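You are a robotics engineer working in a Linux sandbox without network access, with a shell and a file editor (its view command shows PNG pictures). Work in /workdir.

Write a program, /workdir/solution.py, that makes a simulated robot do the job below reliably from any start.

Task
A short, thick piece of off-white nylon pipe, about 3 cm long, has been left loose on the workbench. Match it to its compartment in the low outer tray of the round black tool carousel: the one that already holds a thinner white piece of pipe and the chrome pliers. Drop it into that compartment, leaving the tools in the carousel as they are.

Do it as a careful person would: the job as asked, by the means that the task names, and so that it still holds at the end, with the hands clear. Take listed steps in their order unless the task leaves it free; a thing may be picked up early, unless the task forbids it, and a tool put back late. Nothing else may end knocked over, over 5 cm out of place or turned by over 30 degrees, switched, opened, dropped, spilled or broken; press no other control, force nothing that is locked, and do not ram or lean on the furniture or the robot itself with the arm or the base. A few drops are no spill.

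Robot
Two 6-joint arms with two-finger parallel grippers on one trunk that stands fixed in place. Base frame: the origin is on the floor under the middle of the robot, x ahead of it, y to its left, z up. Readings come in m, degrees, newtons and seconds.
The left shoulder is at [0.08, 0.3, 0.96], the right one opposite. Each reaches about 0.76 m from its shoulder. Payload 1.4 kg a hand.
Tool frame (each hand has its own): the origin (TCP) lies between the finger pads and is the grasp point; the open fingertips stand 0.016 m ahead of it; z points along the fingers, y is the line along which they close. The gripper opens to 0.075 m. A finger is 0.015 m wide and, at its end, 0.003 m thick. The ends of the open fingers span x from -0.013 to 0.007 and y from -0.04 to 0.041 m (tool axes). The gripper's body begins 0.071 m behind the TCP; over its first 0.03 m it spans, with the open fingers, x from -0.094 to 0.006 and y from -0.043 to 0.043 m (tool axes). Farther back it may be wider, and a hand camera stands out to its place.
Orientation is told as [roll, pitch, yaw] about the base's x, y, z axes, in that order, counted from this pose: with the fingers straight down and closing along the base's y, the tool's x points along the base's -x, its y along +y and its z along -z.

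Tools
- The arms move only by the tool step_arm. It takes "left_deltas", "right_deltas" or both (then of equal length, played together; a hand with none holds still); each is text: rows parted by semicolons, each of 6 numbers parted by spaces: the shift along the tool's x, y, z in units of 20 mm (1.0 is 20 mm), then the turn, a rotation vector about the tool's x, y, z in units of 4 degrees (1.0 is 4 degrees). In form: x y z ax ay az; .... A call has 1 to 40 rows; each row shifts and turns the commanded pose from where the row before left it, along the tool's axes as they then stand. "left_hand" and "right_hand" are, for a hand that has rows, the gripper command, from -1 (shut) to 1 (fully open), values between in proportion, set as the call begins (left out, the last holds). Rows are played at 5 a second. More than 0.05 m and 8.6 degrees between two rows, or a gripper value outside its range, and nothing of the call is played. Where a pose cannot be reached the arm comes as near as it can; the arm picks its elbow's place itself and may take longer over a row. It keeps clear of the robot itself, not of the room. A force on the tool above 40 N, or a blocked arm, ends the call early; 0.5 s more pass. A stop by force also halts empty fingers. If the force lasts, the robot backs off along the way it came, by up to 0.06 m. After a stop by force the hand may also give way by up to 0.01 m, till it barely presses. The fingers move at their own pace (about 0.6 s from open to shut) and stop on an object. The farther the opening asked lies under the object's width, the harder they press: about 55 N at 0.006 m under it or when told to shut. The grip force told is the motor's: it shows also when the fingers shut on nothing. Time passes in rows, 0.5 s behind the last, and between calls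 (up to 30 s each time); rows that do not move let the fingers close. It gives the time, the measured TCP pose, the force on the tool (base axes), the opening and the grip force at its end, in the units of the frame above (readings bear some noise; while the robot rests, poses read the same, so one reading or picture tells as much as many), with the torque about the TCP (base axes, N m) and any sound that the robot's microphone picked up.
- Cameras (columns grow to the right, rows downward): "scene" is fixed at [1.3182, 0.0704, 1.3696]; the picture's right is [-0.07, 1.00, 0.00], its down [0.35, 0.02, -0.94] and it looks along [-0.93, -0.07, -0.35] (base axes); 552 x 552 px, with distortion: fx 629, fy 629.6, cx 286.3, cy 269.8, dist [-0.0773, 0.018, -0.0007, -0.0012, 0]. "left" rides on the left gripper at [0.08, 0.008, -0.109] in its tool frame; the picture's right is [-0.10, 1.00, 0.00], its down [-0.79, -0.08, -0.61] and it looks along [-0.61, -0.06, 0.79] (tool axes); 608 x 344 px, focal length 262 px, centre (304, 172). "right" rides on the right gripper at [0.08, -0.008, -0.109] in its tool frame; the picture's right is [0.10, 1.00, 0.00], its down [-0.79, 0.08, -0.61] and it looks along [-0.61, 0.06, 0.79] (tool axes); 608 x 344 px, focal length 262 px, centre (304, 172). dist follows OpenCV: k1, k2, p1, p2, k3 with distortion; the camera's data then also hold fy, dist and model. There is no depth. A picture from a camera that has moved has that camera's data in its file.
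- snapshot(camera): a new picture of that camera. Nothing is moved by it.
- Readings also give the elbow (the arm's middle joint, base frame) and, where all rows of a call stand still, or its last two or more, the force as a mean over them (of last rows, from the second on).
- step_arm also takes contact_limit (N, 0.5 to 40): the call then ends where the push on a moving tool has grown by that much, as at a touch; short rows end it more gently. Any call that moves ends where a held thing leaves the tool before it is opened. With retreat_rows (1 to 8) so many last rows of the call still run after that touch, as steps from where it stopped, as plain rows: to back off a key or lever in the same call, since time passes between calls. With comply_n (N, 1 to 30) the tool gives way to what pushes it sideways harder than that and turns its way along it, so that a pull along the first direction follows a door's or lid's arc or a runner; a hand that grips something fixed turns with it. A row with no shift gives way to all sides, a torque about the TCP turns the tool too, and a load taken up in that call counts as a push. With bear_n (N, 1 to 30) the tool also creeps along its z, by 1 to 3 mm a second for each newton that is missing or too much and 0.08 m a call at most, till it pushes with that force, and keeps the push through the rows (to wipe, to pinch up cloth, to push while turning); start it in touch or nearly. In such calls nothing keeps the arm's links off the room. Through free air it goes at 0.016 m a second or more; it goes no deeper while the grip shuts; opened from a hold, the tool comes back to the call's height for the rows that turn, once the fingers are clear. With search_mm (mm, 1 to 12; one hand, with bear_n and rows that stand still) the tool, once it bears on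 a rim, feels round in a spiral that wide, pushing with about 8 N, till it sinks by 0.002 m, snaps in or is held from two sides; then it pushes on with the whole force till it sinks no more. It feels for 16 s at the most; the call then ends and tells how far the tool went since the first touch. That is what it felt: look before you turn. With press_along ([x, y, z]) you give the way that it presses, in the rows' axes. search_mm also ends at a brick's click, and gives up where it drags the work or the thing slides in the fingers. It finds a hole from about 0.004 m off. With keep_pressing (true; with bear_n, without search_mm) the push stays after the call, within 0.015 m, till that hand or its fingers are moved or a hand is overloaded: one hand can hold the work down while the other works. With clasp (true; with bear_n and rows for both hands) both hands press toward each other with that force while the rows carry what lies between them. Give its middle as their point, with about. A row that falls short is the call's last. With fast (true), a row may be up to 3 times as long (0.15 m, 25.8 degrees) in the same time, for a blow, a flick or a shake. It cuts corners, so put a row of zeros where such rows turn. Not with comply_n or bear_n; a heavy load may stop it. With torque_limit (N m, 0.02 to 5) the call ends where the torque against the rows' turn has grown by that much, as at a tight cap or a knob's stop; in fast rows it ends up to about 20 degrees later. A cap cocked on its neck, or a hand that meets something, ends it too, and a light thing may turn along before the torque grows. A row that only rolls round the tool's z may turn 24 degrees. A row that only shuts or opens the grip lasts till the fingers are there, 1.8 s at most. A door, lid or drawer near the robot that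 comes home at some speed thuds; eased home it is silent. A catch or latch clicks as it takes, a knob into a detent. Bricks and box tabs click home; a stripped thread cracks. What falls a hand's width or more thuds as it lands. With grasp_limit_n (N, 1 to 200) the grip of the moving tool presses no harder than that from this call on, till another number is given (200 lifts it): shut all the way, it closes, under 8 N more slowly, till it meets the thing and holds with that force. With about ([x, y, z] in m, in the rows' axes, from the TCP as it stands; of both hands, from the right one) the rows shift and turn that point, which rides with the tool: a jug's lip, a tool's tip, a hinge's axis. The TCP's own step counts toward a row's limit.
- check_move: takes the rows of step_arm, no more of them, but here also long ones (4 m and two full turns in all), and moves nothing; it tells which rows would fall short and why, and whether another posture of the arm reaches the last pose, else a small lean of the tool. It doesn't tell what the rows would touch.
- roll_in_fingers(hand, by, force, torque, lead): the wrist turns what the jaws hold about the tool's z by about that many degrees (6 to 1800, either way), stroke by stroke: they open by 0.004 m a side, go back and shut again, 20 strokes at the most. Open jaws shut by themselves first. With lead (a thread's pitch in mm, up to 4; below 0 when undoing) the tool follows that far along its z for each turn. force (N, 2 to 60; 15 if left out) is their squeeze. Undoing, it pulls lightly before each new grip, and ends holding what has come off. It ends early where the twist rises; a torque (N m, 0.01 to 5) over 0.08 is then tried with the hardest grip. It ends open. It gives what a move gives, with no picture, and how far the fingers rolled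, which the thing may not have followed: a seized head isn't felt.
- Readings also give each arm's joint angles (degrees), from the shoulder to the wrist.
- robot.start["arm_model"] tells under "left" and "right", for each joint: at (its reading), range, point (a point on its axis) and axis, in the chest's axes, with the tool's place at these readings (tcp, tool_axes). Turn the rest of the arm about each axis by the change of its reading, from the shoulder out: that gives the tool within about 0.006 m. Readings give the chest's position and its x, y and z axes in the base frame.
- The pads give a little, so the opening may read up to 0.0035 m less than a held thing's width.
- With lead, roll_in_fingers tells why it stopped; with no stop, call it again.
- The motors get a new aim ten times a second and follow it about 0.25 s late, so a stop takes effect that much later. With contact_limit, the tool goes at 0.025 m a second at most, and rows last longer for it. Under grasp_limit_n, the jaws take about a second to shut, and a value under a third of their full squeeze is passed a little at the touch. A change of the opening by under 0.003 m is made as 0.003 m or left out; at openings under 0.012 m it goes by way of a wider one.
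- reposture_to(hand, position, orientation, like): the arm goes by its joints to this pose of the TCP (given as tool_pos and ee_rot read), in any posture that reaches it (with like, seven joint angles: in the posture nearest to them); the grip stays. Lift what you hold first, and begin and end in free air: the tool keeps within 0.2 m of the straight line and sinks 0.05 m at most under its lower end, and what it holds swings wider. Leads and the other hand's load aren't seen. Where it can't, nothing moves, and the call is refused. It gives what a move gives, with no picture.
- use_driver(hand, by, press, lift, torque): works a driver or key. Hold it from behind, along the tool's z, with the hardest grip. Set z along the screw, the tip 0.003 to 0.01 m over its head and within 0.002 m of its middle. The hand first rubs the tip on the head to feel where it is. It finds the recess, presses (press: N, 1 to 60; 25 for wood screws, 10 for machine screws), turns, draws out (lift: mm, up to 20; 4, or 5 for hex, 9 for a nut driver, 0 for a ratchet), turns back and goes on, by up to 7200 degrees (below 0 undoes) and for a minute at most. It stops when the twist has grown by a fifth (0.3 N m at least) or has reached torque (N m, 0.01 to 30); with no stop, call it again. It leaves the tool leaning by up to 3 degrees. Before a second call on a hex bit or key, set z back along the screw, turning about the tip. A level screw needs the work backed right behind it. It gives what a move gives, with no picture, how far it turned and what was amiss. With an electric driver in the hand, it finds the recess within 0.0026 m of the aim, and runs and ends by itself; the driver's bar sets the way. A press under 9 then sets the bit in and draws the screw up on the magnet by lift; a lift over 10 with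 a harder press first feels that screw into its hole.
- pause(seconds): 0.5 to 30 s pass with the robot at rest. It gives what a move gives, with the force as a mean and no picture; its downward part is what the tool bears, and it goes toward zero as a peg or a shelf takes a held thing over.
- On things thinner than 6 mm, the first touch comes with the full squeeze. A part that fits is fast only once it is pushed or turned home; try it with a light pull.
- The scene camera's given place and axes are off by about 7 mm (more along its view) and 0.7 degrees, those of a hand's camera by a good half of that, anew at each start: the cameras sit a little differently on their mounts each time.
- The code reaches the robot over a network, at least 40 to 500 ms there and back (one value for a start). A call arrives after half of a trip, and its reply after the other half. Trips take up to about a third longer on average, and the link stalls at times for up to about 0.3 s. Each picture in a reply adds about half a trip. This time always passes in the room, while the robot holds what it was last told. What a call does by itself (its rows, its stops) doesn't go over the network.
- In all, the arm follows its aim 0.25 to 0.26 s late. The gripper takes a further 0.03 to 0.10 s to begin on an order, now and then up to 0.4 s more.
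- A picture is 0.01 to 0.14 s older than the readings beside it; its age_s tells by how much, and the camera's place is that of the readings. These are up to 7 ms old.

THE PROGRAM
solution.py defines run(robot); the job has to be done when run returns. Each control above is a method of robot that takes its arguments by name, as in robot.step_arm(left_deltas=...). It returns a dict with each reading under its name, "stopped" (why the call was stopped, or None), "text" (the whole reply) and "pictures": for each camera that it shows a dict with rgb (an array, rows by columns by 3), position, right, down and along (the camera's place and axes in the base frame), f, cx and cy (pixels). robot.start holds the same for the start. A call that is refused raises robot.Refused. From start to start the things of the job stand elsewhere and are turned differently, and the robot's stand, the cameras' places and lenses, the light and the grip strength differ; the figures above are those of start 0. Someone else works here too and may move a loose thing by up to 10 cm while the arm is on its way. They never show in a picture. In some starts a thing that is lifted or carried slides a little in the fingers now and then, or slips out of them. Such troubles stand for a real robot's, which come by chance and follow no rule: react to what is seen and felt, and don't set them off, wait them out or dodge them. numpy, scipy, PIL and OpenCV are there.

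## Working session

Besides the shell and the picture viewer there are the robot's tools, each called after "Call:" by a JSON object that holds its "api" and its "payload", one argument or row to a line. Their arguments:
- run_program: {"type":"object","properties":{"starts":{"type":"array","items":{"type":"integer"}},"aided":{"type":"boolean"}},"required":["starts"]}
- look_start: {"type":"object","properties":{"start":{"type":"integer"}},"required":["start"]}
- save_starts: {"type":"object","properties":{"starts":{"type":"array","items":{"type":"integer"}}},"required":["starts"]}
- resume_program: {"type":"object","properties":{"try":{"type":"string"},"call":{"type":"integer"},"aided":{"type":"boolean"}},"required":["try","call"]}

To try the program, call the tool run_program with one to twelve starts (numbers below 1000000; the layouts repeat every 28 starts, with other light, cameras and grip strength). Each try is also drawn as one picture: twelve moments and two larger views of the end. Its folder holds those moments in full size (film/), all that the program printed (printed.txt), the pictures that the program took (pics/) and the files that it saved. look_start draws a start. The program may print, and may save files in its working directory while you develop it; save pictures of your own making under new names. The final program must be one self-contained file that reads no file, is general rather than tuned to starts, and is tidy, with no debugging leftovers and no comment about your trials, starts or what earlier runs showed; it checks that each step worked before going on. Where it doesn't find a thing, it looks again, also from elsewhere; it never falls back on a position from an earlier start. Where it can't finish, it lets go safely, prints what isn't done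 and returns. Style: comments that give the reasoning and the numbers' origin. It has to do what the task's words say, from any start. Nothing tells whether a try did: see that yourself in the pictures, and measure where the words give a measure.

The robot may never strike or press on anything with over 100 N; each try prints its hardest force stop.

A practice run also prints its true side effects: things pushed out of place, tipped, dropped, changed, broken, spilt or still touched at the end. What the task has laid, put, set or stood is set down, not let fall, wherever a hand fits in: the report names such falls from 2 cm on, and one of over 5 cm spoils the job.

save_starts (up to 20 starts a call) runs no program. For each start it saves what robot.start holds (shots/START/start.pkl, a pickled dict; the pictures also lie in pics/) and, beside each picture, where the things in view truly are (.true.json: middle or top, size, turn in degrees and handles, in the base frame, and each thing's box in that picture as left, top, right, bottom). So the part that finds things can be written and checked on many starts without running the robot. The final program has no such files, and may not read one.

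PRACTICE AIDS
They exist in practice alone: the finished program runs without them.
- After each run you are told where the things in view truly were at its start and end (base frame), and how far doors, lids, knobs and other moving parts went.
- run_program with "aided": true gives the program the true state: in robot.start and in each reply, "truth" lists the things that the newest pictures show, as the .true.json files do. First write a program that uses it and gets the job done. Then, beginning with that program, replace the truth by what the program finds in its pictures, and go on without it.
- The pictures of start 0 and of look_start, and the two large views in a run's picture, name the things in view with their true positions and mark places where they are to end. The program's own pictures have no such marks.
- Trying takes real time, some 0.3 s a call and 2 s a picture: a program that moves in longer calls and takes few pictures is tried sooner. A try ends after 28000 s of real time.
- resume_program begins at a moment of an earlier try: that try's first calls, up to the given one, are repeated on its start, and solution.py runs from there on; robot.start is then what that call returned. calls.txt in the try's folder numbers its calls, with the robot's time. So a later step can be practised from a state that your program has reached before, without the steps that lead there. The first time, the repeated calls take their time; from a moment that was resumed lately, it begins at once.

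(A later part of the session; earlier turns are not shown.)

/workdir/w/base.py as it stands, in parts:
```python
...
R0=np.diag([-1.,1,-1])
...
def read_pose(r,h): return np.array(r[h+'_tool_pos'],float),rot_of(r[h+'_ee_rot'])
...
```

Call:
{"api": "run_program", "payload": {
  "starts": [26,6,13,4],
  "aided": true
}}

```text
start 26: the program ran to its end; ended at 48 s after 47 calls; force stops 0; side effects: none; picture: runs/005_start26/film.png
truly, at the start (base frame, m): thick nylon spacer middle [0.46, -0.072, 0.863], turned 136.0 degrees; carousel front pocket top [0.568, -0.157, 0.863], turned -145.0 degrees; thin nylon spacer middle [0.543, -0.134, 0.875], turned -90.0 degrees; chrome flat-nose pliers middle [0.563, -0.106, 0.939], turned -87.0 degrees; steel probe middle [0.585, -0.124, 0.947], turned 117.0 degrees; flat-nose pliers handle middle [0.571, -0.106, 0.937], turned to -0.0 degrees (shut 0.0, open 28.0); tray power lead middle [0.662, 0.255, 0.921], turned to 0.0 degrees (shut 0.0, open -25.0); flat precision screwdriver middle [0.647, -0.176, 0.96], turned 115.0 degrees; round file middle [0.602, -0.105, 0.993], turned 115.0 degrees; wedge gauge middle [0.569, -0.053, 0.882], turned -65.0 degrees; tool carousel middle [0.65, -0.1, 0.894], turned to 0.0 degrees (shut 0.0, open 360.0); cross precision screwdriver middle [0.705, -0.153, 0.96], turned 116.0 degrees; hull end cap middle [0.635, 0.55, 0.858], turned -90.0 degrees; submarine drive tray middle [0.743, 0.362, 0.912], turned -90.0 degrees; detail brush middle [0.632, -0.054, 0.997], turned 115.0 degrees; notched glue spreader middle [0.617, 0.016, 0.899], turned -163.0 degrees
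truly, at the end (base frame, m): thick nylon spacer middle [0.46, -0.072, 0.863], turned 136.0 degrees; carousel front pocket top [0.568, -0.157, 0.863], turned -145.0 degrees; wedge gauge middle [0.569, -0.053, 0.882], turned -65.0 degrees; chrome flat-nose pliers middle [0.563, -0.106, 0.939], turned -87.0 degrees; flat-nose pliers handle middle [0.571, -0.106, 0.937], turned to -0.0 degrees (shut 0.0, open 28.0); thin nylon spacer middle [0.543, -0.134, 0.875], turned -90.0 degrees; notched glue spreader middle [0.617, 0.016, 0.899], turned -163.0 degrees; steel probe middle [0.585, -0.124, 0.947], turned 117.0 degrees; flux brush middle [0.628, -0.016, 0.969], turned 115.0 degrees; round file middle [0.602, -0.105, 0.993], turned 115.0 degrees; wooden dowel middle [0.635, -0.025, 0.962], turned 114.0 degrees; detail brush middle [0.632, -0.054, 0.997], turned 115.0 degrees; mini tube cutter middle [0.642, -0.008, 0.875], turned -65.0 degrees; steel scriber middle [0.663, -0.017, 0.961], turned 114.0 degrees; tool carousel middle [0.65, -0.1, 0.894], turned to 0.0 degrees (shut 0.0, open 360.0); nylon bolt middle [0.694, -0.046, 0.936], turned 112.0 degrees
truly, parts that move: flat-nose pliers handle turns from 0 (shut) to 28 (open) degrees: -0 at the start, -0 to -0 on the way, -0 at the end; tray power lead turns from 0 (shut) to -25 (open) degrees: 0 at the start, 0 to 0 on the way, 0 at the end; tool carousel turns from 0 (shut) to 360 (open) degrees: 0 at the start, 0 to 0 on the way, 0 at the end; rudder servo wheel turns from 0 (shut) to 45 (open) degrees: 0 at the start, 0 to 0 on the way, 0 at the end
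right [ 0.38 -0.3   0.97] 5 0 -> [ 0.2 -0.2 -5.7] [-0.2, -3.8, 0.2] [0.4, 0.8, -1.7] 0.0749 None 2.0 False
dict_keys(['stopped', 'text', 'taken', 'truth', 'pictures']) taken
right [ 0.38 -0.25  1.05] 20 20 -> [-0.4 -2.1 -4.8] [0.0, -19.2, 19.5] [-0.1, -1.5, -1.3] 0.0749 None 4.1 False
skip right [ 0.46 -0.22  1.1 ] 25 30
skip right [ 0.52 -0.2   1.05] 25 35
right [ 0.52 -0.2   1.  ] 30 40 -> [-2.1 -2.2  1. ] [-0.4, -29.8, 39.8] [-5.0, -1.0, -1.9] 0.0749 None 6.8 False
right [ 0.52 -0.21  0.96] 40 40 -> [-0.9 -0.4 -4.6] [0.4, -39.1, 39.6] [5.4, 0.5, 0.9] 0.0166 None 8.7 False
right [ 0.51 -0.21  0.91] 45 40 -> [ 0.2 -0.2 -4.9] [-0.1, -44.0, 40.2] [4.0, 0.5, 0.6] 0.0166 None 10.5 False
right [ 0.48 -0.21  0.95] 25 30 -> [-1.4 -1.1  0.2] [-0.1, -25.5, 30.1] [-8.6, -2.2, -2.9] 0.0746 None 12.7 False
right [ 0.4  -0.1   1.05] 22 35 -> [ 0.  -1.5  2.7] [0.3, -22.4, 34.8] [-3.7, -2.6, -3.8] 0.0746 None 15.7 False
right [0.4  0.02 1.05] 25 45 -> [ 1.5 -2.5  3.3] [0.0, -25.6, 45.0] [-5.0, -4.1, -4.5] 0.0746 None 18.0 False
right [0.4  0.02 0.97] 25 45 -> [ 0.9 -1.1 -6.2] [0.1, -24.0, 45.0] [5.3, 3.2, 1.9] 0.0746 None 20.1 False
right [0.42 0.02 0.93] 35 45 -> [-1.   0.1 -4.9] [-0.2, -34.3, 44.7] [4.1, 4.2, -0.1] 0.0746 None 21.8 False
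right [0.42 0.02 0.91] 45 45 -> [-0.9 -0.5 -5.2] [-0.4, -44.0, 45.2] [3.2, 4.2, -0.2] 0.0746 None 23.5 False
right [ 0.38 -0.1   0.95] 15 10 -> [-2.1  0.6  0. ] [0.4, -15.1, 10.4] [-3.3, -2.1, -1.3] 0.0746 None 26.6 False
right [ 0.35 -0.3   1.  ] 15 0 -> [-0.2 -0.8 -3.5] [-0.2, -14.4, -0.1] [2.8, 1.6, 0.0] 0.0746 None 29.9 False
left [0.38 0.3  0.97] 5 0 -> [-2.1  1.4 -4.4] [0.1, -4.2, -0.1] [-0.7, 0.4, -2.0] 0.0749 None 32.0 False
left [0.38 0.25 1.05] 20 -20 -> [-0.5  0.5 -3.9] [0.0, -19.4, -19.5] [0.1, 0.1, -4.0] 0.0749 None 34.1 False
skip left [0.46 0.2  1.1 ] 25 -30
left [0.5  0.15 1.03] 25 -25 -> [-1.1  0.7  3. ] [-0.1, -25.2, -25.1] [-1.2, 0.4, -0.7] 0.0749 None 36.8 False
left [0.5  0.15 0.96] 25 -25 -> [ 0.2  0.  -4.2] [-0.3, -24.1, -25.0] [4.8, -1.6, 0.7] 0.0749 None 38.7 False
left [0.53 0.15 0.92] 30 -20 -> [-1.  -3.3  6.7] [0.0, -30.6, -20.6] [0.1, -0.4, 2.0] 0.0749 None 40.4 False
left [0.45 0.1  0.95] 15 -30 -> [-0.7  2.3  2. ] [-0.2, -15.3, -29.9] [-4.1, 3.5, -2.3] 0.0749 None 42.7 False
left [0.4  0.   1.03] 20 -40 -> [-1.1  0.7  3.1] [-0.1, -20.3, -40.2] [-4.0, 4.8, -3.5] 0.0749 None 45.2 False
left [0.42 0.   0.93] 30 -40 -> [-2.  -1.2 -4. ] [0.1, -29.1, -40.0] [2.2, -3.6, 1.5] 0.0 None 47.5 False

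start 6: the program ran to its end; ended at 64 s after 47 calls; force stops 0; side effects: none; picture: runs/005_start6/film.png
truly, at the start (base frame, m): thick nylon spacer middle [0.508, 0.028, 0.863], turned 14.0 degrees; carousel front pocket top [0.618, -0.157, 0.863], turned -145.0 degrees; thin nylon spacer middle [0.593, -0.134, 0.875], turned -90.0 degrees; chrome flat-nose pliers middle [0.613, -0.106, 0.939], turned -87.0 degrees; flat-nose pliers handle middle [0.621, -0.106, 0.937], turned to -0.0 degrees (shut 0.0, open 28.0); steel probe middle [0.635, -0.124, 0.947], turned 117.0 degrees; tray power lead middle [0.712, 0.255, 0.921], turned to 0.0 degrees (shut 0.0, open -25.0); flat precision screwdriver middle [0.697, -0.176, 0.96], turned 115.0 degrees; round file middle [0.652, -0.105, 0.993], turned 115.0 degrees; wedge gauge middle [0.619, -0.053, 0.882], turned -65.0 degrees; tool carousel middle [0.7, -0.1, 0.894], turned to 0.0 degrees (shut 0.0, open 360.0); rudder servo wheel middle [0.758, 0.293, 0.954], turned to 0.0 degrees (shut 0.0, open 45.0); hull end cap middle [0.685, 0.55, 0.858], turned -90.0 degrees; notched glue spreader middle [0.667, 0.016, 0.899], turned -163.0 degrees; plane servo wheel middle [0.782, 0.307, 0.953], turned to -0.0 degrees (shut 0.0, open 45.0); cross precision screwdriver middle [0.755, -0.153, 0.96], turned 116.0 degrees
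truly, at the end (base frame, m): thick nylon spacer middle [0.508, 0.028, 0.863], turned 14.0 degrees; carousel front pocket top [0.618, -0.157, 0.863], turned -145.0 degrees; wedge gauge middle [0.619, -0.053, 0.882], turned -65.0 degrees; chrome flat-nose pliers middle [0.613, -0.106, 0.939], turned -87.0 degrees; thin nylon spacer middle [0.593, -0.134, 0.875], turned -90.0 degrees; flat-nose pliers handle middle [0.621, -0.106, 0.937], turned to -0.0 degrees (shut 0.0, open 28.0); notched glue spreader middle [0.667, 0.016, 0.899], turned -163.0 degrees; steel probe middle [0.635, -0.124, 0.947], turned 117.0 degrees; round file middle [0.652, -0.105, 0.993], turned 115.0 degrees; flux brush middle [0.678, -0.016, 0.969], turned 115.0 degrees; wooden dowel middle [0.685, -0.025, 0.962], turned 114.0 degrees; detail brush middle [0.682, -0.054, 0.997], turned 115.0 degrees; mini tube cutter middle [0.692, -0.008, 0.875], turned -65.0 degrees; steel scriber middle [0.713, -0.017, 0.961], turned 114.0 degrees; tool carousel middle [0.7, -0.1, 0.894], turned to 0.0 degrees (shut 0.0, open 360.0); flat precision screwdriver middle [0.697, -0.176, 0.96], turned 115.0 degrees
truly, parts that move: flat-nose pliers handle turns from 0 (shut) to 28 (open) degrees: -0 at the start, -0 to -0 on the way, -0 at the end; tray power lead turns from 0 (shut) to -25 (open) degrees: 0 at the start, 0 to 0 on the way, 0 at the end; tool carousel turns from 0 (shut) to 360 (open) degrees: 0 at the start, 0 to 0 on the way, 0 at the end; rudder servo wheel turns from 0 (shut) to 45 (open) degrees: 0 at the start, 0 to 0 on the way, 0 at the end; plane servo wheel turns from 0 (shut) to 45 (open) degrees: -0 at the start, -0 to -0 on the way, -0 at the end
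right [ 0.38 -0.3   0.97] 5 0 -> [-0.6 -1.6 -4.4] [-0.1, -4.2, 0.2] [1.6, -0.6, -1.0] 0.075 None 2.1 False
dict_keys(['stopped', 'text', 'taken', 'truth', 'pictures']) taken
right [ 0.38 -0.25  1.05] 20 20 -> [ 0.8 -2.  -3.9] [0.2, -19.6, 19.5] [1.1, 0.4, -1.5] 0.075 None 4.9 False
skip right [ 0.46 -0.22  1.1 ] 25 30
skip right [ 0.52 -0.2   1.05] 25 35
right [ 0.52 -0.2   1.  ] 30 40 -> [-2.8 -2.2  1.5] [0.0, -29.7, 39.5] [-5.3, 0.0, -2.1] 0.075 None 8.3 False
right [ 0.52 -0.21  0.96] 40 40 -> [ 0.4 -0.8 -3.2] [0.4, -39.1, 39.5] [5.2, 0.8, 1.3] 0.0164 None 11.3 False
right [ 0.51 -0.21  0.91] 45 40 -> [ 0.4  0.1 -3.3] [-0.1, -44.2, 40.4] [4.2, 0.7, 1.1] 0.0164 None 14.2 False
right [ 0.48 -0.21  0.95] 25 30 -> [-0.6 -1.2  0.7] [0.1, -25.7, 30.4] [-2.8, -0.5, -2.2] 0.075 None 17.5 False
right [ 0.4  -0.1   1.05] 22 35 -> [-0.3 -0.6 -0.3] [0.1, -22.4, 35.1] [-2.4, -3.6, -3.6] 0.075 None 21.1 False
right [0.4  0.02 1.05] 25 45 -> [-0.4 -1.7  3.2] [0.3, -25.6, 45.1] [-4.0, -4.3, -4.4] 0.075 None 24.0 False
right [0.4  0.02 0.97] 25 45 -> [-0.4 -0.8 -6. ] [0.3, -24.1, 45.0] [4.5, 3.5, 1.4] 0.075 None 26.8 False
right [0.42 0.02 0.93] 35 45 -> [-0.2 -0.4 -5. ] [0.1, -34.3, 44.4] [2.8, 4.1, 0.1] 0.075 None 29.2 False
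right [0.42 0.02 0.91] 45 45 -> [-0.9  0.2 -4.1] [0.1, -44.4, 44.7] [2.6, 2.0, -0.7] 0.075 None 31.6 False
right [ 0.38 -0.1   0.95] 15 10 -> [-1.2  0.   1.6] [0.5, -15.1, 10.4] [-3.6, -2.0, -2.1] 0.075 None 35.4 False
right [ 0.35 -0.3   1.  ] 15 0 -> [ 1.2 -0.4 -3.2] [-0.2, -14.6, -0.1] [0.8, 0.4, -1.5] 0.075 None 39.5 False
left [0.38 0.3  0.97] 5 0 -> [-1.6 -1.7 -5.1] [-0.3, -4.2, -0.1] [0.0, -0.4, -1.4] 0.075 None 42.3 False
left [0.38 0.25 1.05] 20 -20 -> [ 1.2  1.8 -5.6] [-0.3, -19.3, -19.4] [-0.9, -0.1, -2.9] 0.075 None 45.1 False
skip left [0.46 0.2  1.1 ] 25 -30
left [0.5  0.15 1.03] 25 -25 -> [0.5 1.6 2.8] [-0.2, -25.6, -24.9] [-5.8, 2.8, -3.4] 0.075 None 48.5 False
left [0.5  0.15 0.96] 25 -25 -> [ 0.6  1.1 -3.8] [-0.3, -24.2, -24.9] [6.1, -0.5, 1.6] 0.075 None 51.0 False
left [0.53 0.15 0.92] 30 -20 -> [-0.2 -2.5  7.5] [-0.3, -31.0, -20.5] [0.2, -0.3, 1.1] 0.075 None 53.4 False
left [0.45 0.1  0.95] 15 -30 -> [0.4 1.4 1.3] [0.0, -15.4, -29.8] [-3.8, 2.9, -1.3] 0.075 None 56.7 False
left [0.4  0.   1.03] 20 -40 -> [-0.3  1.6  3.2] [-0.3, -20.4, -39.8] [-4.1, 3.7, -2.7] 0.075 None 59.9 False
left [0.42 0.   0.93] 30 -40 -> [-0.8 -1.4 -3. ] [0.0, -29.4, -39.9] [4.5, -4.2, 1.4] 0.0 None 62.9 False

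start 13: the program ran to its end; ended at 63 s after 47 calls; force stops 0; side effects: none; picture: runs/005_start13/film.png
truly, at the start (base frame, m): thick nylon spacer middle [0.444, 0.163, 0.863], turned 11.0 degrees; carousel front pocket top [0.568, -0.107, 0.863], turned -145.0 degrees; thin nylon spacer middle [0.543, -0.084, 0.875], turned -90.0 degrees; tray power lead middle [0.662, 0.305, 0.921], turned to 0.0 degrees (shut 0.0, open -25.0); steel probe middle [0.585, -0.074, 0.947], turned 117.0 degrees; chrome flat-nose pliers middle [0.563, -0.056, 0.939], turned -87.0 degrees; flat-nose pliers handle middle [0.571, -0.056, 0.937], turned to -0.0 degrees (shut 0.0, open 28.0); flat precision screwdriver middle [0.647, -0.126, 0.96], turned 115.0 degrees; notched glue spreader middle [0.617, 0.066, 0.899], turned -163.0 degrees; rudder servo wheel middle [0.708, 0.343, 0.954], turned to 0.0 degrees (shut 0.0, open 45.0); round file middle [0.602, -0.055, 0.993], turned 115.0 degrees; steel parts dish middle [0.65, -0.53, 0.871], turned -90.0 degrees; wedge gauge middle [0.569, -0.003, 0.882], turned -65.0 degrees; plane servo wheel middle [0.732, 0.357, 0.953], turned to -0.0 degrees (shut 0.0, open 45.0); small steel hex key middle [0.709, 0.167, 0.866], turned -54.0 degrees; tool carousel middle [0.65, -0.05, 0.894], turned to 0.0 degrees (shut 0.0, open 360.0)
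truly, at the end (base frame, m): thick nylon spacer middle [0.444, 0.163, 0.863], turned 11.0 degrees; carousel front pocket top [0.568, -0.107, 0.863], turned -145.0 degrees; chrome flat-nose pliers middle [0.563, -0.056, 0.939], turned -87.0 degrees; thin nylon spacer middle [0.543, -0.084, 0.875], turned -90.0 degrees; flat-nose pliers handle middle [0.571, -0.056, 0.937], turned to -0.0 degrees (shut 0.0, open 28.0); wedge gauge middle [0.569, -0.003, 0.882], turned -65.0 degrees; steel probe middle [0.585, -0.074, 0.947], turned 117.0 degrees; round file middle [0.602, -0.055, 0.993], turned 115.0 degrees; notched glue spreader middle [0.617, 0.066, 0.899], turned -163.0 degrees; flux brush middle [0.628, 0.034, 0.969], turned 115.0 degrees; detail brush middle [0.632, -0.004, 0.997], turned 115.0 degrees; wooden dowel middle [0.635, 0.025, 0.962], turned 114.0 degrees; mini tube cutter middle [0.642, 0.042, 0.875], turned -65.0 degrees; tool carousel middle [0.65, -0.05, 0.894], turned to 0.0 degrees (shut 0.0, open 360.0); steel scriber middle [0.663, 0.033, 0.961], turned 114.0 degrees; flat precision screwdriver middle [0.647, -0.126, 0.96], turned 115.0 degrees
truly, parts that move: tray power lead turns from 0 (shut) to -25 (open) degrees: 0 at the start, 0 to 0 on the way, 0 at the end; flat-nose pliers handle turns from 0 (shut) to 28 (open) degrees: -0 at the start, -0 to -0 on the way, -0 at the end; rudder servo wheel turns from 0 (shut) to 45 (open) degrees: 0 at the start, 0 to 0 on the way, 0 at the end; plane servo wheel turns from 0 (shut) to 45 (open) degrees: -0 at the start, -0 to -0 on the way, -0 at the end; tool carousel turns from 0 (shut) to 360 (open) degrees: 0 at the start, 0 to 0 on the way, 0 at the end
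right [ 0.38 -0.3   0.97] 5 0 -> [-2.  -0.2 -4.5] [-0.4, -4.1, 0.4] [-0.5, 0.7, -1.2] 0.075 None 2.1 False
dict_keys(['stopped', 'text', 'taken', 'truth', 'pictures']) taken
right [ 0.38 -0.25  1.05] 20 20 -> [ 1.5 -0.9 -4.5] [-0.3, -19.2, 19.6] [-0.5, -0.4, -1.6] 0.075 None 4.8 False
skip right [ 0.46 -0.22  1.1 ] 25 30
skip right [ 0.52 -0.2   1.05] 25 35
right [ 0.52 -0.2   1.  ] 30 40 -> [-1.9 -3.6  1.9] [-0.2, -29.5, 39.4] [-6.4, -1.8, -3.0] 0.075 None 8.2 False
right [ 0.52 -0.21  0.96] 40 40 -> [ 0.4  0.6 -4.2] [-0.3, -39.3, 40.0] [4.8, 0.5, 2.0] 0.0168 None 11.0 False
right [ 0.51 -0.21  0.91] 45 40 -> [-1.8  1.3 -3.9] [-0.2, -44.3, 40.4] [3.5, 0.2, 0.2] 0.0168 None 13.8 False
right [ 0.48 -0.21  0.95] 25 30 -> [-1.5 -2.2  2. ] [0.4, -25.4, 30.0] [-2.8, -0.5, -1.8] 0.075 None 17.1 False
right [ 0.4  -0.1   1.05] 22 35 -> [-0.2 -0.3  2.7] [0.2, -22.4, 35.2] [-2.9, -2.5, -2.6] 0.075 None 20.6 False
right [0.4  0.02 1.05] 25 45 -> [-1.6 -0.4  2.7] [0.1, -25.4, 45.0] [-6.3, -6.4, -6.1] 0.075 None 23.5 False
right [0.4  0.02 0.97] 25 45 -> [-0.1 -0.4 -5.5] [0.2, -24.0, 44.9] [5.3, 4.5, 1.5] 0.075 None 26.2 False
right [0.42 0.02 0.93] 35 45 -> [-0.3  0.3 -7. ] [-0.2, -34.4, 45.1] [2.2, 3.1, 0.0] 0.075 None 28.5 False
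right [0.42 0.02 0.91] 45 45 -> [-0.4 -0.1 -5.7] [-0.3, -44.2, 45.2] [1.8, 4.5, 0.4] 0.075 None 30.9 False
right [ 0.38 -0.1   0.95] 15 10 -> [-1.6  1.9  0.5] [0.2, -15.5, 10.5] [-4.1, -2.5, -1.6] 0.075 None 34.6 False
right [ 0.35 -0.3   1.  ] 15 0 -> [ 1.  -1.4 -3.1] [-0.3, -14.6, 0.0] [0.1, 1.6, 0.1] 0.075 None 38.5 False
left [0.38 0.3  0.97] 5 0 -> [-0.2 -1.  -6.9] [0.3, -4.4, -0.2] [1.2, -0.1, -2.3] 0.075 None 41.3 False
left [0.38 0.25 1.05] 20 -20 -> [ 1.8  3.  -5.4] [0.2, -19.2, -19.6] [-1.2, 0.3, -2.5] 0.075 None 44.0 False
skip left [0.46 0.2  1.1 ] 25 -30
left [0.5  0.15 1.03] 25 -25 -> [-1.4  2.6  2. ] [-0.1, -25.1, -24.9] [-2.4, 1.2, -1.5] 0.075 None 47.3 False
left [0.5  0.15 0.96] 25 -25 -> [-0.2  0.8 -4. ] [-0.3, -24.4, -24.9] [5.6, -1.4, 0.3] 0.075 None 49.8 False
left [0.53 0.15 0.92] 30 -20 -> [ 0.1 -4.4  7.2] [-0.1, -30.5, -20.6] [-3.5, -0.2, 1.6] 0.075 None 52.2 False
left [0.45 0.1  0.95] 15 -30 -> [0.9 1.3 1.2] [0.0, -15.3, -29.9] [-3.8, 2.1, -2.1] 0.075 None 55.4 False
left [0.4  0.   1.03] 20 -40 -> [-0.9  1.3  3.6] [-0.3, -20.5, -40.1] [-3.9, 4.6, -3.6] 0.075 None 58.5 False
left [0.42 0.   0.93] 30 -40 -> [-1.1 -1.7 -3.1] [-0.1, -29.2, -40.0] [2.6, -3.1, 1.0] 0.0 None 61.5 False

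start 4: the program ran to its end; ended at 65 s after 47 calls; force stops 0; side effects: none; picture: runs/005_start4/film.png
truly, at the start (base frame, m): thick nylon spacer middle [0.506, 0.059, 0.863], turned 65.0 degrees; carousel front pocket top [0.668, -0.057, 0.863], turned -145.0 degrees; thin nylon spacer middle [0.643, -0.034, 0.875], turned -90.0 degrees; wedge gauge middle [0.669, 0.047, 0.882], turned -65.0 degrees; tray power lead middle [0.762, 0.355, 0.921], turned to 0.0 degrees (shut 0.0, open -25.0); steel parts dish middle [0.75, -0.48, 0.871], turned -90.0 degrees; chrome flat-nose pliers middle [0.663, -0.006, 0.939], turned -87.0 degrees; steel probe middle [0.685, -0.024, 0.947], turned 117.0 degrees; flux brush middle [0.728, 0.084, 0.969], turned 115.0 degrees; flat-nose pliers handle middle [0.671, -0.006, 0.937], turned to -0.0 degrees (shut 0.0, open 28.0); wooden dowel middle [0.735, 0.075, 0.962], turned 114.0 degrees; flat precision screwdriver middle [0.747, -0.076, 0.96], turned 115.0 degrees; rudder servo wheel middle [0.808, 0.393, 0.954], turned to 0.0 degrees (shut 0.0, open 45.0); detail brush middle [0.732, 0.046, 0.997], turned 115.0 degrees; small steel hex key middle [0.809, 0.217, 0.866], turned -54.0 degrees; round file middle [0.702, -0.005, 0.993], turned 115.0 degrees
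truly, at the end (base frame, m): thick nylon spacer middle [0.506, 0.059, 0.863], turned 65.0 degrees; carousel front pocket top [0.668, -0.057, 0.863], turned -145.0 degrees; thin nylon spacer middle [0.643, -0.034, 0.875], turned -90.0 degrees; chrome flat-nose pliers middle [0.663, -0.006, 0.939], turned -87.0 degrees; flat-nose pliers handle middle [0.671, -0.006, 0.937], turned to -0.0 degrees (shut 0.0, open 28.0); wedge gauge middle [0.669, 0.047, 0.882], turned -65.0 degrees; steel probe middle [0.685, -0.024, 0.947], turned 117.0 degrees; vice screw bar middle [0.355, -0.57, 0.896], turned to 0.0 degrees (shut 0.0, open 200.0); vice jaw middle [0.43, -0.57, 0.92], slid to 0.0 (shut 0.0, open 0.08); round file middle [0.702, -0.005, 0.993], turned 115.0 degrees; detail brush middle [0.732, 0.046, 0.997], turned 115.0 degrees; flux brush middle [0.728, 0.084, 0.969], turned 115.0 degrees; notched glue spreader middle [0.717, 0.116, 0.899], turned -163.0 degrees; wooden dowel middle [0.735, 0.075, 0.962], turned 114.0 degrees; tool carousel middle [0.75, 0.0, 0.894], turned to 0.0 degrees (shut 0.0, open 360.0); flat precision screwdriver middle [0.747, -0.076, 0.96], turned 115.0 degrees
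truly, parts that move: tray power lead turns from 0 (shut) to -25 (open) degrees: 0 at the start, 0 to 0 on the way, 0 at the end; flat-nose pliers handle turns from 0 (shut) to 28 (open) degrees: -0 at the start, -0 to -0 on the way, -0 at the end; rudder servo wheel turns from 0 (shut) to 45 (open) degrees: 0 at the start, 0 to 0 on the way, 0 at the end; vice jaw slides from 0 (shut) to 80 (open) mm: 0 at the start, 0 to 0 on the way, 0 at the end; vice screw bar turns from 0 (shut) to 200 (open) degrees: 0 at the start, 0 to 0 on the way, 0 at the end; tool carousel turns from 0 (shut) to 360 (open) degrees: 0 at the start, 0 to 0 on the way, 0 at the end
right [ 0.38 -0.3   0.97] 5 0 -> [-1.5  0.  -5.2] [-0.4, -4.2, 0.3] [-0.8, 0.4, -2.0] 0.075 None 2.1 False
dict_keys(['stopped', 'text', 'taken', 'truth', 'pictures']) taken
right [ 0.38 -0.25  1.05] 20 20 -> [ 0.8 -2.3 -5.1] [-0.2, -19.2, 19.5] [-0.1, -0.9, -1.1] 0.075 None 5.0 False
skip right [ 0.46 -0.22  1.1 ] 25 30
skip right [ 0.52 -0.2   1.05] 25 35
right [ 0.52 -0.2   1.  ] 30 40 -> [-1.7 -2.4  1.5] [-0.1, -30.1, 39.5] [-2.1, -0.4, -0.6] 0.075 None 8.5 False
right [ 0.52 -0.21  0.96] 40 40 -> [ 1.  -0.1 -3.3] [-0.1, -39.2, 39.9] [5.7, 0.5, 0.8] 0.0165 None 11.5 False
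right [ 0.51 -0.21  0.91] 45 40 -> [ 0.8 -0.7 -4.7] [-0.3, -44.3, 40.4] [4.4, 0.4, -0.5] 0.0165 None 14.5 False
right [ 0.48 -0.21  0.95] 25 30 -> [-1.  -0.9  0.9] [0.2, -25.4, 30.1] [-4.5, -2.0, -1.4] 0.075 None 17.9 False
right [ 0.4  -0.1   1.05] 22 35 -> [-0.3 -1.5  1.1] [0.4, -22.4, 35.1] [-3.1, -2.5, -3.0] 0.075 None 21.6 False
right [0.4  0.02 1.05] 25 45 -> [-0.9 -1.4  2.2] [0.0, -25.4, 45.2] [-3.1, -4.3, -4.5] 0.075 None 24.6 False
right [0.4  0.02 0.97] 25 45 -> [ 0.1  0.4 -4.2] [0.0, -24.3, 45.1] [3.9, 4.4, 1.6] 0.075 None 27.5 False
right [0.42 0.02 0.93] 35 45 -> [-0.5  0.1 -4.1] [0.0, -34.3, 45.0] [4.9, 4.8, 0.4] 0.075 None 29.9 False
right [0.42 0.02 0.91] 45 45 -> [-0.3  0.5 -4.5] [-0.3, -44.2, 45.4] [3.8, 3.8, -0.9] 0.075 None 32.3 False
right [ 0.38 -0.1   0.95] 15 10 -> [-1.9  0.6  0.9] [0.4, -15.3, 10.6] [-3.2, -1.4, -1.1] 0.075 None 36.1 False
right [ 0.35 -0.3   1.  ] 15 0 -> [ 0.8 -0.3 -3.4] [-0.2, -14.8, -0.1] [1.7, 0.7, 0.3] 0.075 None 40.2 False
left [0.38 0.3  0.97] 5 0 -> [-1.5 -1.4 -5.5] [-0.1, -4.2, -0.1] [-0.8, -0.4, -2.5] 0.075 None 42.9 False
left [0.38 0.25 1.05] 20 -20 -> [-0.2  1.  -4.7] [-0.2, -19.4, -19.7] [-0.1, -0.3, -1.9] 0.075 None 45.8 False
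skip left [0.46 0.2  1.1 ] 25 -30
left [0.5  0.15 1.03] 25 -25 -> [-3.   1.4  1.1] [-0.2, -24.8, -25.0] [-5.8, 2.1, -3.2] 0.075 None 49.2 False
left [0.5  0.15 0.96] 25 -25 -> [-0.2  0.7 -4.5] [-0.3, -24.4, -24.9] [5.2, -1.3, 0.7] 0.075 None 52.0 False
left [0.53 0.15 0.92] 30 -20 -> [-0.8 -2.   4.5] [-0.3, -30.2, -20.6] [3.5, -0.8, 1.7] 0.075 None 54.4 False
left [0.45 0.1  0.95] 15 -30 -> [0.1 0.1 2.8] [-0.2, -15.5, -30.0] [-3.2, 2.7, -0.7] 0.075 None 57.8 False
left [0.4  0.   1.03] 20 -40 -> [0.1 1.3 2.6] [-0.5, -20.4, -40.1] [-3.5, 3.7, -3.1] 0.075 None 61.1 False
left [0.42 0.   0.93] 30 -40 -> [-1.1 -0.9 -4. ] [-0.1, -29.2, -39.8] [3.4, -2.7, 0.2] 0.0 None 64.1 False
```

```bash
cd /workdir; python3 -c "
import pickle,cv2,numpy as np,json
L=pickle.load(open('runs/005_start6/log.pkl','rb'))
ims=[]
for i,r in enumerate(L):
    if i==0: continue
    h=r['cmd'][0]
    im=r['pictures'][h]['rgb'][::-1,::-1,::-1].copy()
    cv2.putText(im,f'{i} {h} {r[h+\"_tool_pos\"]} {r[h+\"_ee_rot\"]}',(5,15),0,.5,(0,255,255),1)
    ims.append(im)
sel=[1,2,3,4,5,6,7,8,9,10,14,19]
ims=[ims[k] for k in sel]
cv2.imwrite('w/z.png',np.vstack([np.hstack(ims[i:i+3]) for i in range(0,12,3)]))
"
```

```text
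(no output)
```

View /workdir/w/z.png

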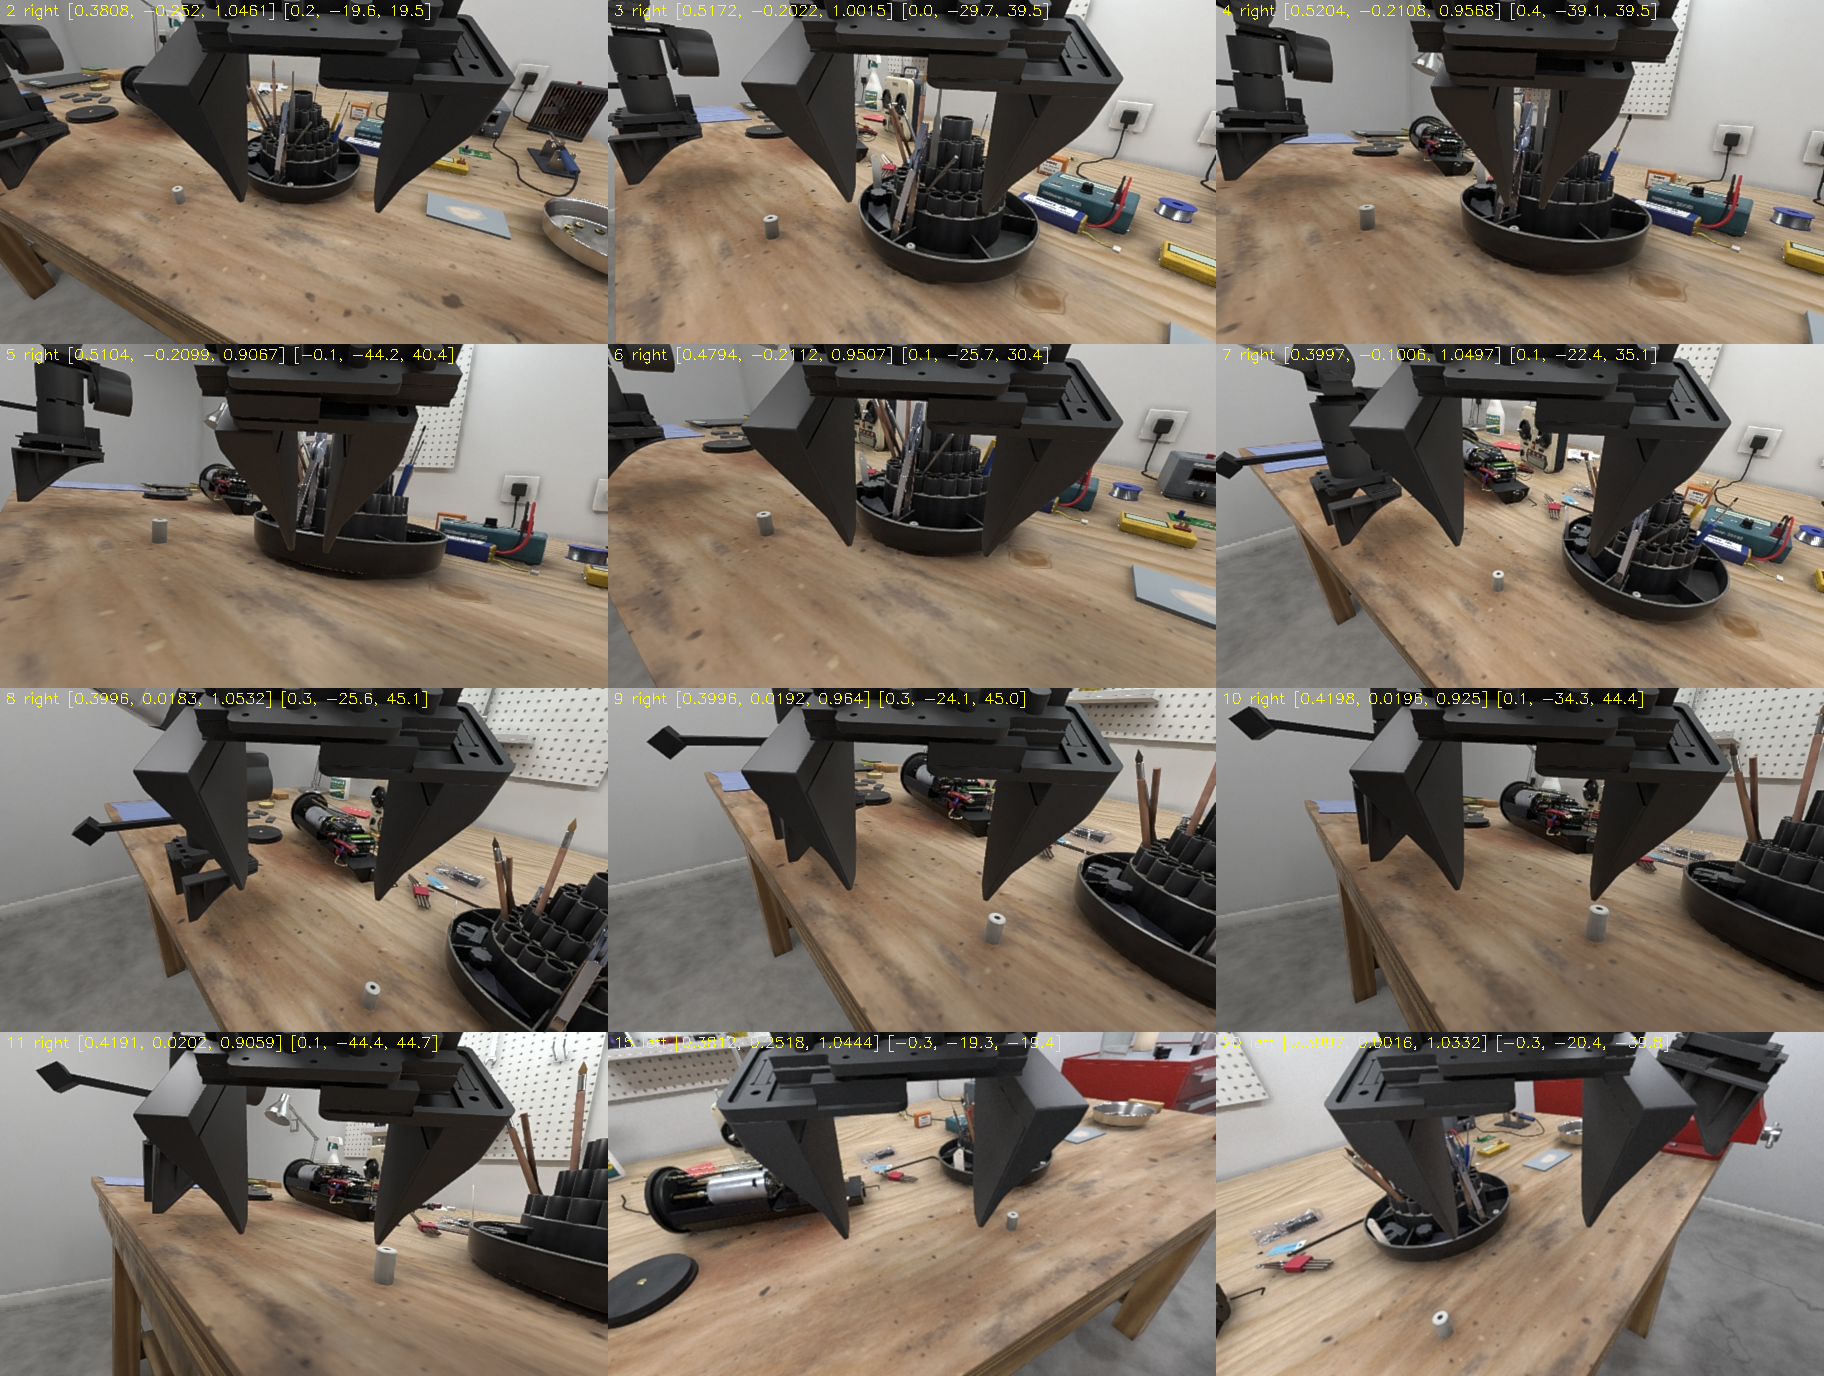

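```bash
cd /workdir; cat > w/ba.py <<'EOF'
import sys; sys.path.insert(0,'w')
from base import *
from scipy.optimize import least_squares
from scipy.sparse import lil_matrix
def cam_of(p):
    R=Rot.from_matrix(np.array([p['right'],p['down'],p['along']]).T).as_matrix()
    K=np.array([[p['f'],0,p['cx']-.5],[0,p.get('fy',p['f']),p['cy']-.5],[0,0,1]])
    im=p['rgb']
    if 'dist' in p: im=cv2.undistort(im,K,np.array(p['dist']))
    return dict(R=R,c=np.array(p['position']),K=K,im=im)
RES=0.001;X0=0.2;Y0=-0.55;N=(650,1100)
def ortho(v):
    A=np.array([[0,RES,X0-v['c'][0]],[RES,0,Y0-v['c'][1]],[0,0,0.85-v['c'][2]]])
    H=v['K']@v['R'].T@A
    im=v['im'].astype(np.float32)
    b=cv2.GaussianBlur(im,(0,0),2)
    m=((b[...,0]-b[...,2])/(b.sum(2)+1)>0.06)&(b.sum(2)>200)
    if v['h']!='scene':
        m=m.astype(np.uint8);cv2.fillPoly(m,[np.array([[215,110],[395,110],[570,280],[570,344],[40,344],[40,280]])],0)
    m=cv2.erode(cv2.morphologyEx(m.astype(np.uint8),cv2.MORPH_CLOSE,np.ones((7,7))),np.ones((5,5)))
    g=np.log(im.mean(2)+5)
    fl=cv2.WARP_INVERSE_MAP
    o=cv2.warpPerspective(g,H,N[::-1],flags=fl|cv2.INTER_CUBIC,borderMode=cv2.BORDER_REPLICATE)
    mo=cv2.warpPerspective(m,H,N[::-1],flags=fl|cv2.INTER_NEAREST)
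    yy,xx=np.mgrid[:N[0],:N[1]]
    w=H[2,0]*xx+H[2,1]*yy+H[2,2]
    d=np.hypot(X0+yy*RES-v['c'][0],Y0+xx*RES-v['c'][1]);hh=v['c'][2]-.85
    mo=(mo>0)&(w>0)&((d*d+hh*hh)/hh/v['K'][0,0]<0.0045)
    mf=mo.astype(np.float32)
    o=cv2.GaussianBlur(o,(0,0),1.2)-cv2.GaussianBlur(o*mf,(0,0),6)/(cv2.GaussianBlur(mf,(0,0),6)+1e-6)
    return o*mf,mo,H
def match(a,b,S,P=20):
    oa,ma,Ha=a;ob,mb,Hb=b
    m=cv2.erode((ma&mb).astype(np.uint8),np.ones((2*P-5,2*P-5)))
    m[:P+S+1]=0;m[-P-S-1:]=0;m[:,:P+S+1]=0;m[:,-P-S-1:]=0
    if m.sum()<200: return None
    pts=cv2.goodFeaturesToTrack(oa,25,0.02,22,mask=m,blockSize=15)
    if pts is None: return None
    o=[]
    for x,y in pts[:,0].astype(int):
        r=cv2.matchTemplate(ob[y-P-S:y+P+S+1,x-P-S:x+P+S+1],oa[y-P:y+P+1,x-P:x+P+1],cv2.TM_CCOEFF_NORMED)
        _,mx,_,(u,v)=cv2.minMaxLoc(r)
        if mx<0.7 or not(0<u<2*S and 0<v<2*S): continue
        du=(r[v,u-1]-r[v,u+1])/2/(r[v,u-1]+r[v,u+1]-2*mx);dv=(r[v-1,u]-r[v+1,u])/2/(r[v-1,u]+r[v+1,u]-2*mx)
        o.append([x,y,x+u+du-S,y+v+dv-S])
    if len(o)<5: return None
    o=np.array(o,float)
    M,inl=cv2.estimateAffine2D(o[:,:2].copy(),o[:,2:].copy(),ransacReprojThreshold=4 if S>10 else 1.5)
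    o=o[inl[:,0]>0]
    if len(o)<5: return None
    return cv2.perspectiveTransform(o[None,:,:2],Ha)[0],cv2.perspectiveTransform(o[None,:,2:],Hb)[0]
def solve(d):
    L=pickle.load(open(d+'/log.pkl','rb'))
    V=[]
    for i,r in enumerate(L):
        for h,p in r['pictures'].items():
            if h=='scene' and i not in (0,): continue
            v=cam_of(p);v.update(h=h,i=i,R0=v['R'],c0=v['c'])
            if h!='scene': v['tp'],v['tR']=read_pose(r,h);v['q']=r[h+'_joint angles']
            else: v['tp'],v['tR']=v['c'],v['R']
            V.append(v)
    x=np.zeros(6*len(V)+12)
    def pose(v,e):
        Q=v['tR']@cv2.Rodrigues(np.radians(e[:3]))[0]@v['tR'].T
        return Q@v['R0'],v['tp']+Q@(v['c0']-v['tp'])+v['tR']@e[3:]/1000
    for S in (45,25,8,4):
        O=[ortho(v) for v in V];M=[]
        for a in range(len(V)):
            for b in range(a):
                m=match(O[a],O[b],S)
                if m: M.append((a,b,np.c_[m[0],np.ones(len(m[0]))]@np.linalg.inv(V[a]['K']).T,m[1]))
        def res(x):
            X=x.reshape(-1,6);P=[pose(v,e) for v,e in zip(V,X)];o=[]
            for a,b,ra,ub in M:
                r=ra@P[a][0].T;w=P[a][1]+r*((0.85-P[a][1][2])/r[:,2:])
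                u=(w-P[b][1])@P[b][0]@V[b]['K'].T
                e=(u[:,:2]/u[:,2:]-ub).ravel()/0.4
                o.append(e/(1+(e/(S/2))**2)**.3)
            for v,e in zip(V,X):
                if v['h']=='scene': o.append(e/[.5,.5,.5,5,5,8])
                else: o.append((e-X[-1 if v['h']=='left' else -2])/[1.5,1.5,1.5,4,4,4])
            o.append((X[-2:]/[4,4,4,6,6,6]).ravel())
            return np.concatenate(o)
        J=lil_matrix((len(res(x)),len(x)));k=0
        for a,b,ra,ub in M:
            n=2*len(ub);J[k:k+n,6*a:6*a+6]=1;J[k:k+n,6*b:6*b+6]=1;k+=n
        for a in range(len(V)): J[k:k+6,6*a:6*a+6]=1;J[k:k+6,-12:]=1;k+=6
        J[k:,-12:]=1
        from scipy.optimize._numdiff import approx_derivative
        for it in range(12):
            Jm=approx_derivative(res,x,method='2-point',abs_step=1e-4,sparsity=J);r=res(x)
            x=x-np.linalg.solve((Jm.T@Jm).toarray(),Jm.T@r)*.5
        for v,e in zip(V,x.reshape(-1,6)): v['R'],v['c']=pose(v,e);v['e']=e
        #print(S,len(M),np.median(np.abs(res(x)[:-len(x)])))
    np.set_printoptions(precision=2,suppress=True,linewidth=200)
    print(d,len(M),np.median(np.abs(res(x)[:-len(x)]))*.4)
    for hh in ('scene','right','left'):
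      for k,v in enumerate(V):
        if v['h']==hh: print(v['i'],v['h'],sum(len(m[3]) for m in M if k in m[:2]),v['e'][:3],v['e'][3:].round(1),'world',(v['tR']@v['e'][3:]).round(1))
    pickle.dump(V,open(d+'/V.pkl','wb'))
if __name__=='__main__':
    for d in sys.argv[1:]: solve(d)
EOF
time python3 w/ba.py runs/005_start6 runs/005_start26
```

```text
runs/005_start6 200 0.05209879875274207
0 scene 204 [0.28 0.08 0.37] [3.  9.9 3.7] world [  3.1  -0.1 -10.6]
0 right 33 [ 0.03 -2.11 -0.06] [-1.5  5.4 -5.3] world [1.5 5.4 5.2]
1 right 176 [ 0.09 -2.   -0.03] [-1.5  4.8 -5.1] world [1.1 4.8 5.2]
2 right 318 [ 0.83 -1.93 -0.14] [-2.2  5.6 -6. ] world [-1.8  5.2  6.4]
3 right 312 [ 1.31 -1.35 -0.53] [-2.6  4.4 -6.5] world [-3.6  2.8  7. ]
4 right 296 [ 1.07 -1.27 -0.91] [-3.7  6.1 -6.7] world [-4.9  3.8  7.6]
5 right 212 [ 0.99 -1.25 -1.06] [-4.   6.1 -7.2] world [-5.6  3.2  7.9]
6 right 322 [ 1.   -1.64 -0.42] [-2.7  4.6 -6.7] world [-2.7  3.7  7.2]
7 right 337 [ 0.88 -1.66 -0.35] [-3.7  7.3 -4.4] world [-2.8  7.   5.5]
8 right 135 [ 1.06 -1.45 -0.45] [-3.9  7.8 -2.3] world [-3.8  7.2  3.8]
9 right 170 [ 0.98 -1.34 -0.58] [-3.1  7.2 -2.6] world [-3.8  6.4  3.7]
10 right 158 [ 1.02 -1.34 -0.74] [-2.5  7.5 -4.1] world [-5.4  5.1  4.8]
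11 right 204 [ 0.87 -1.34 -0.9 ] [-3.   6.9 -5.1] world [-5.8  3.9  5.7]
12 right 125 [-0.02 -1.88 -0.27] [-1.5  9.  -5.3] world [-1.6  8.8  5.6]
13 right 247 [ 0.09 -2.   -0.14] [-2.   6.2 -6.3] world [0.4 6.2 6.6]
0 left 30 [-2.31 -0.82  3.92] [-0.2 -1.1 -5. ] world [ 0.2 -1.1  5. ]
14 left 204 [-2.28 -0.73  3.89] [ 0.  -1.3 -4.7] world [-0.4 -1.3  4.7]
15 left 273 [-2.46 -0.35  3.59] [-0.1  1.1 -3.2] world [-0.5  1.4  3.1]
16 left 268 [-2.34 -0.34  3.62] [ 0.1  0.1 -2.9] world [-1.2  0.7  2.6]
17 left 256 [-2.33 -0.23  3.63] [-0.3  0.1 -2.9] world [-0.8  0.5  2.8]
18 left 132 [-2.03 -0.44  3.84] [ 0.3 -3.1 -3.6] world [-3.  -2.1  2.9]
19 left 144 [-2.53 -0.56  3.64] [-1.1  1.  -3.1] world [0.7 0.8 3.2]
20 left 218 [-2.53 -0.65  3.65] [-1.1  0.7 -1.3] world [1.  0.2 1.6]
21 left 92 [-2.3  -0.45  3.92] [-1.  -0.8 -2. ] world [-0.6 -0.6  2.2]
runs/005_start26 189 0.05332544998251139
0 scene 241 [ 0.13  0.27 -0.35] [-7.8  0.4  7.3] world [-10.   -2.1  -3.4]
0 right 51 [0.08 2.33 0.86] [-3.4 -0.7  1.7] world [ 3.5 -0.7 -1.6]
1 right 172 [0.19 2.48 0.78] [-2.6 -0.2  2.1] world [ 2.7 -0.2 -1.9]
2 right 294 [-0.08  2.51  1.29] [-0.6 -2.3  2.8] world [ 2.1 -1.7 -2.4]
3 right 252 [-0.71  2.42  1.75] [ 0.4 -2.9  4.1] world [ 3.1 -1.2 -3.8]
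4 right 160 [-0.86  2.46  1.81] [ 0.6 -0.6  6.5] world [ 3.1  1.8 -5.4]
5 right 74 [-0.78  2.31  1.92] [ 1.5 -0.6  6.9] world [ 3.3  1.9 -6. ]
6 right 214 [-0.41  2.46  1.44] [-0.3 -3.2  4.3] world [ 3.4 -1.7 -3.8]
7 right 298 [0.24 2.59 1.08] [-0.2 -4.8  3.4] world [ 3.9 -3.1 -3.1]
8 right 217 [0.45 2.8  0.98] [ 0.6 -6.7  4.8] world [ 5.8 -3.7 -4.6]
9 right 130 [0.46 2.87 0.99] [ 1.2 -7.1  5.8] world [ 5.9 -4.1 -5.8]
10 right 111 [0.4  2.9  0.79] [ 2.6 -4.8  6.9] world [ 4.7 -2.2 -7.2]
11 right 104 [0.41 2.97 0.74] [ 4.  -5.3  7.7] world [ 5.5 -2.  -8.2]
12 right 150 [1.27 2.4  0.48] [-2.7 -4.3  3.9] world [ 4.3 -3.5 -3.1]
13 right 226 [0.22 2.54 0.81] [-1.4  0.   3. ] world [ 2.1  0.  -2.5]
0 left 42 [-1.09 -2.52 -0.52] [3.1 5.7 3.9] world [-3.1  5.7 -3.8]
14 left 233 [-1.09 -2.49 -0.55] [3.  5.8 2.6] world [-2.8  5.8 -2.8]
15 left 275 [-1.68 -2.12 -0.49] [ 3.4  3.9 -1.5] world [-2.2  4.9  0.2]
16 left 166 [-1.6  -2.09 -0.37] [ 0.9  0.1 -1.4] world [-1.2  0.6  0.9]
17 left 158 [-1.59 -2.06 -0.3 ] [ 1.7 -0.2 -0.3] world [-1.6  0.5 -0.4]
18 left 108 [-1.15 -2.18 -0.16] [ 1.2 -1.8 -1.5] world [-2.3 -1.1  0.7]
19 left 209 [-1.67 -2.2  -0.46] [ 2.6 -1.5  1.3] world [-2.6 -0.2 -1.9]
20 left 267 [-1.71 -2.15 -0.26] [ 1.2 -6.8  1.3] world [-4.9 -4.8 -1.7]
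21 left 182 [-1.55 -2.01 -0.05] [ 2.3 -6.1  0.9] world [-5.1 -3.7 -1.9]
real	1m1.419s
user	1m2.338s
sys	0m1.143s
```

```bash
cd /workdir; (python3 w/ba.py runs/005_start13 runs/005_start4 > w/ba2.txt &) ; cat > w/t.py <<'EOF'
import sys; sys.path.insert(0,'w')
from base import *
V=pickle.load(open('runs/005_start26/V.pkl','rb'))
def ortho(v,z,c,half=0.15,res=0.0004):
    n=int(2*half/res)
    A=np.array([[0,-res,c[0]+half-v['c'][0]],[-res,0,c[1]+half-v['c'][1]],[0,0,z-v['c'][2]]])
    H=v['K']@v['R'].T@A
    im=(255*(v['im']/255)**.6).astype(np.uint8)[:,:,::-1]
    o=cv2.warpPerspective(im,H,(n,n),flags=cv2.WARP_INVERSE_MAP|cv2.INTER_CUBIC)
    for r in (.08,.1,.125):
        for a in range(0,360,5):
            cv2.circle(o,(int(n/2-r*np.sin(np.radians(a))/res),int(n/2-r*np.cos(np.radians(a))/res)),2 if a%30==0 else 1,(0,255,0) if a%30 else (0,0,255),-1)
    return o
ims=[ortho(v,.888,(.65,-.1)) for v in V if (v['i'],v['h']) in [(0,'scene'),(3,'right'),(7,'right'),(20,'left')]]
cv2.imwrite('w/z.png',np.vstack([np.hstack(ims[:2]),np.hstack(ims[2:])]))
EOF
python3 w/t.py
```

```text
(no output)
```

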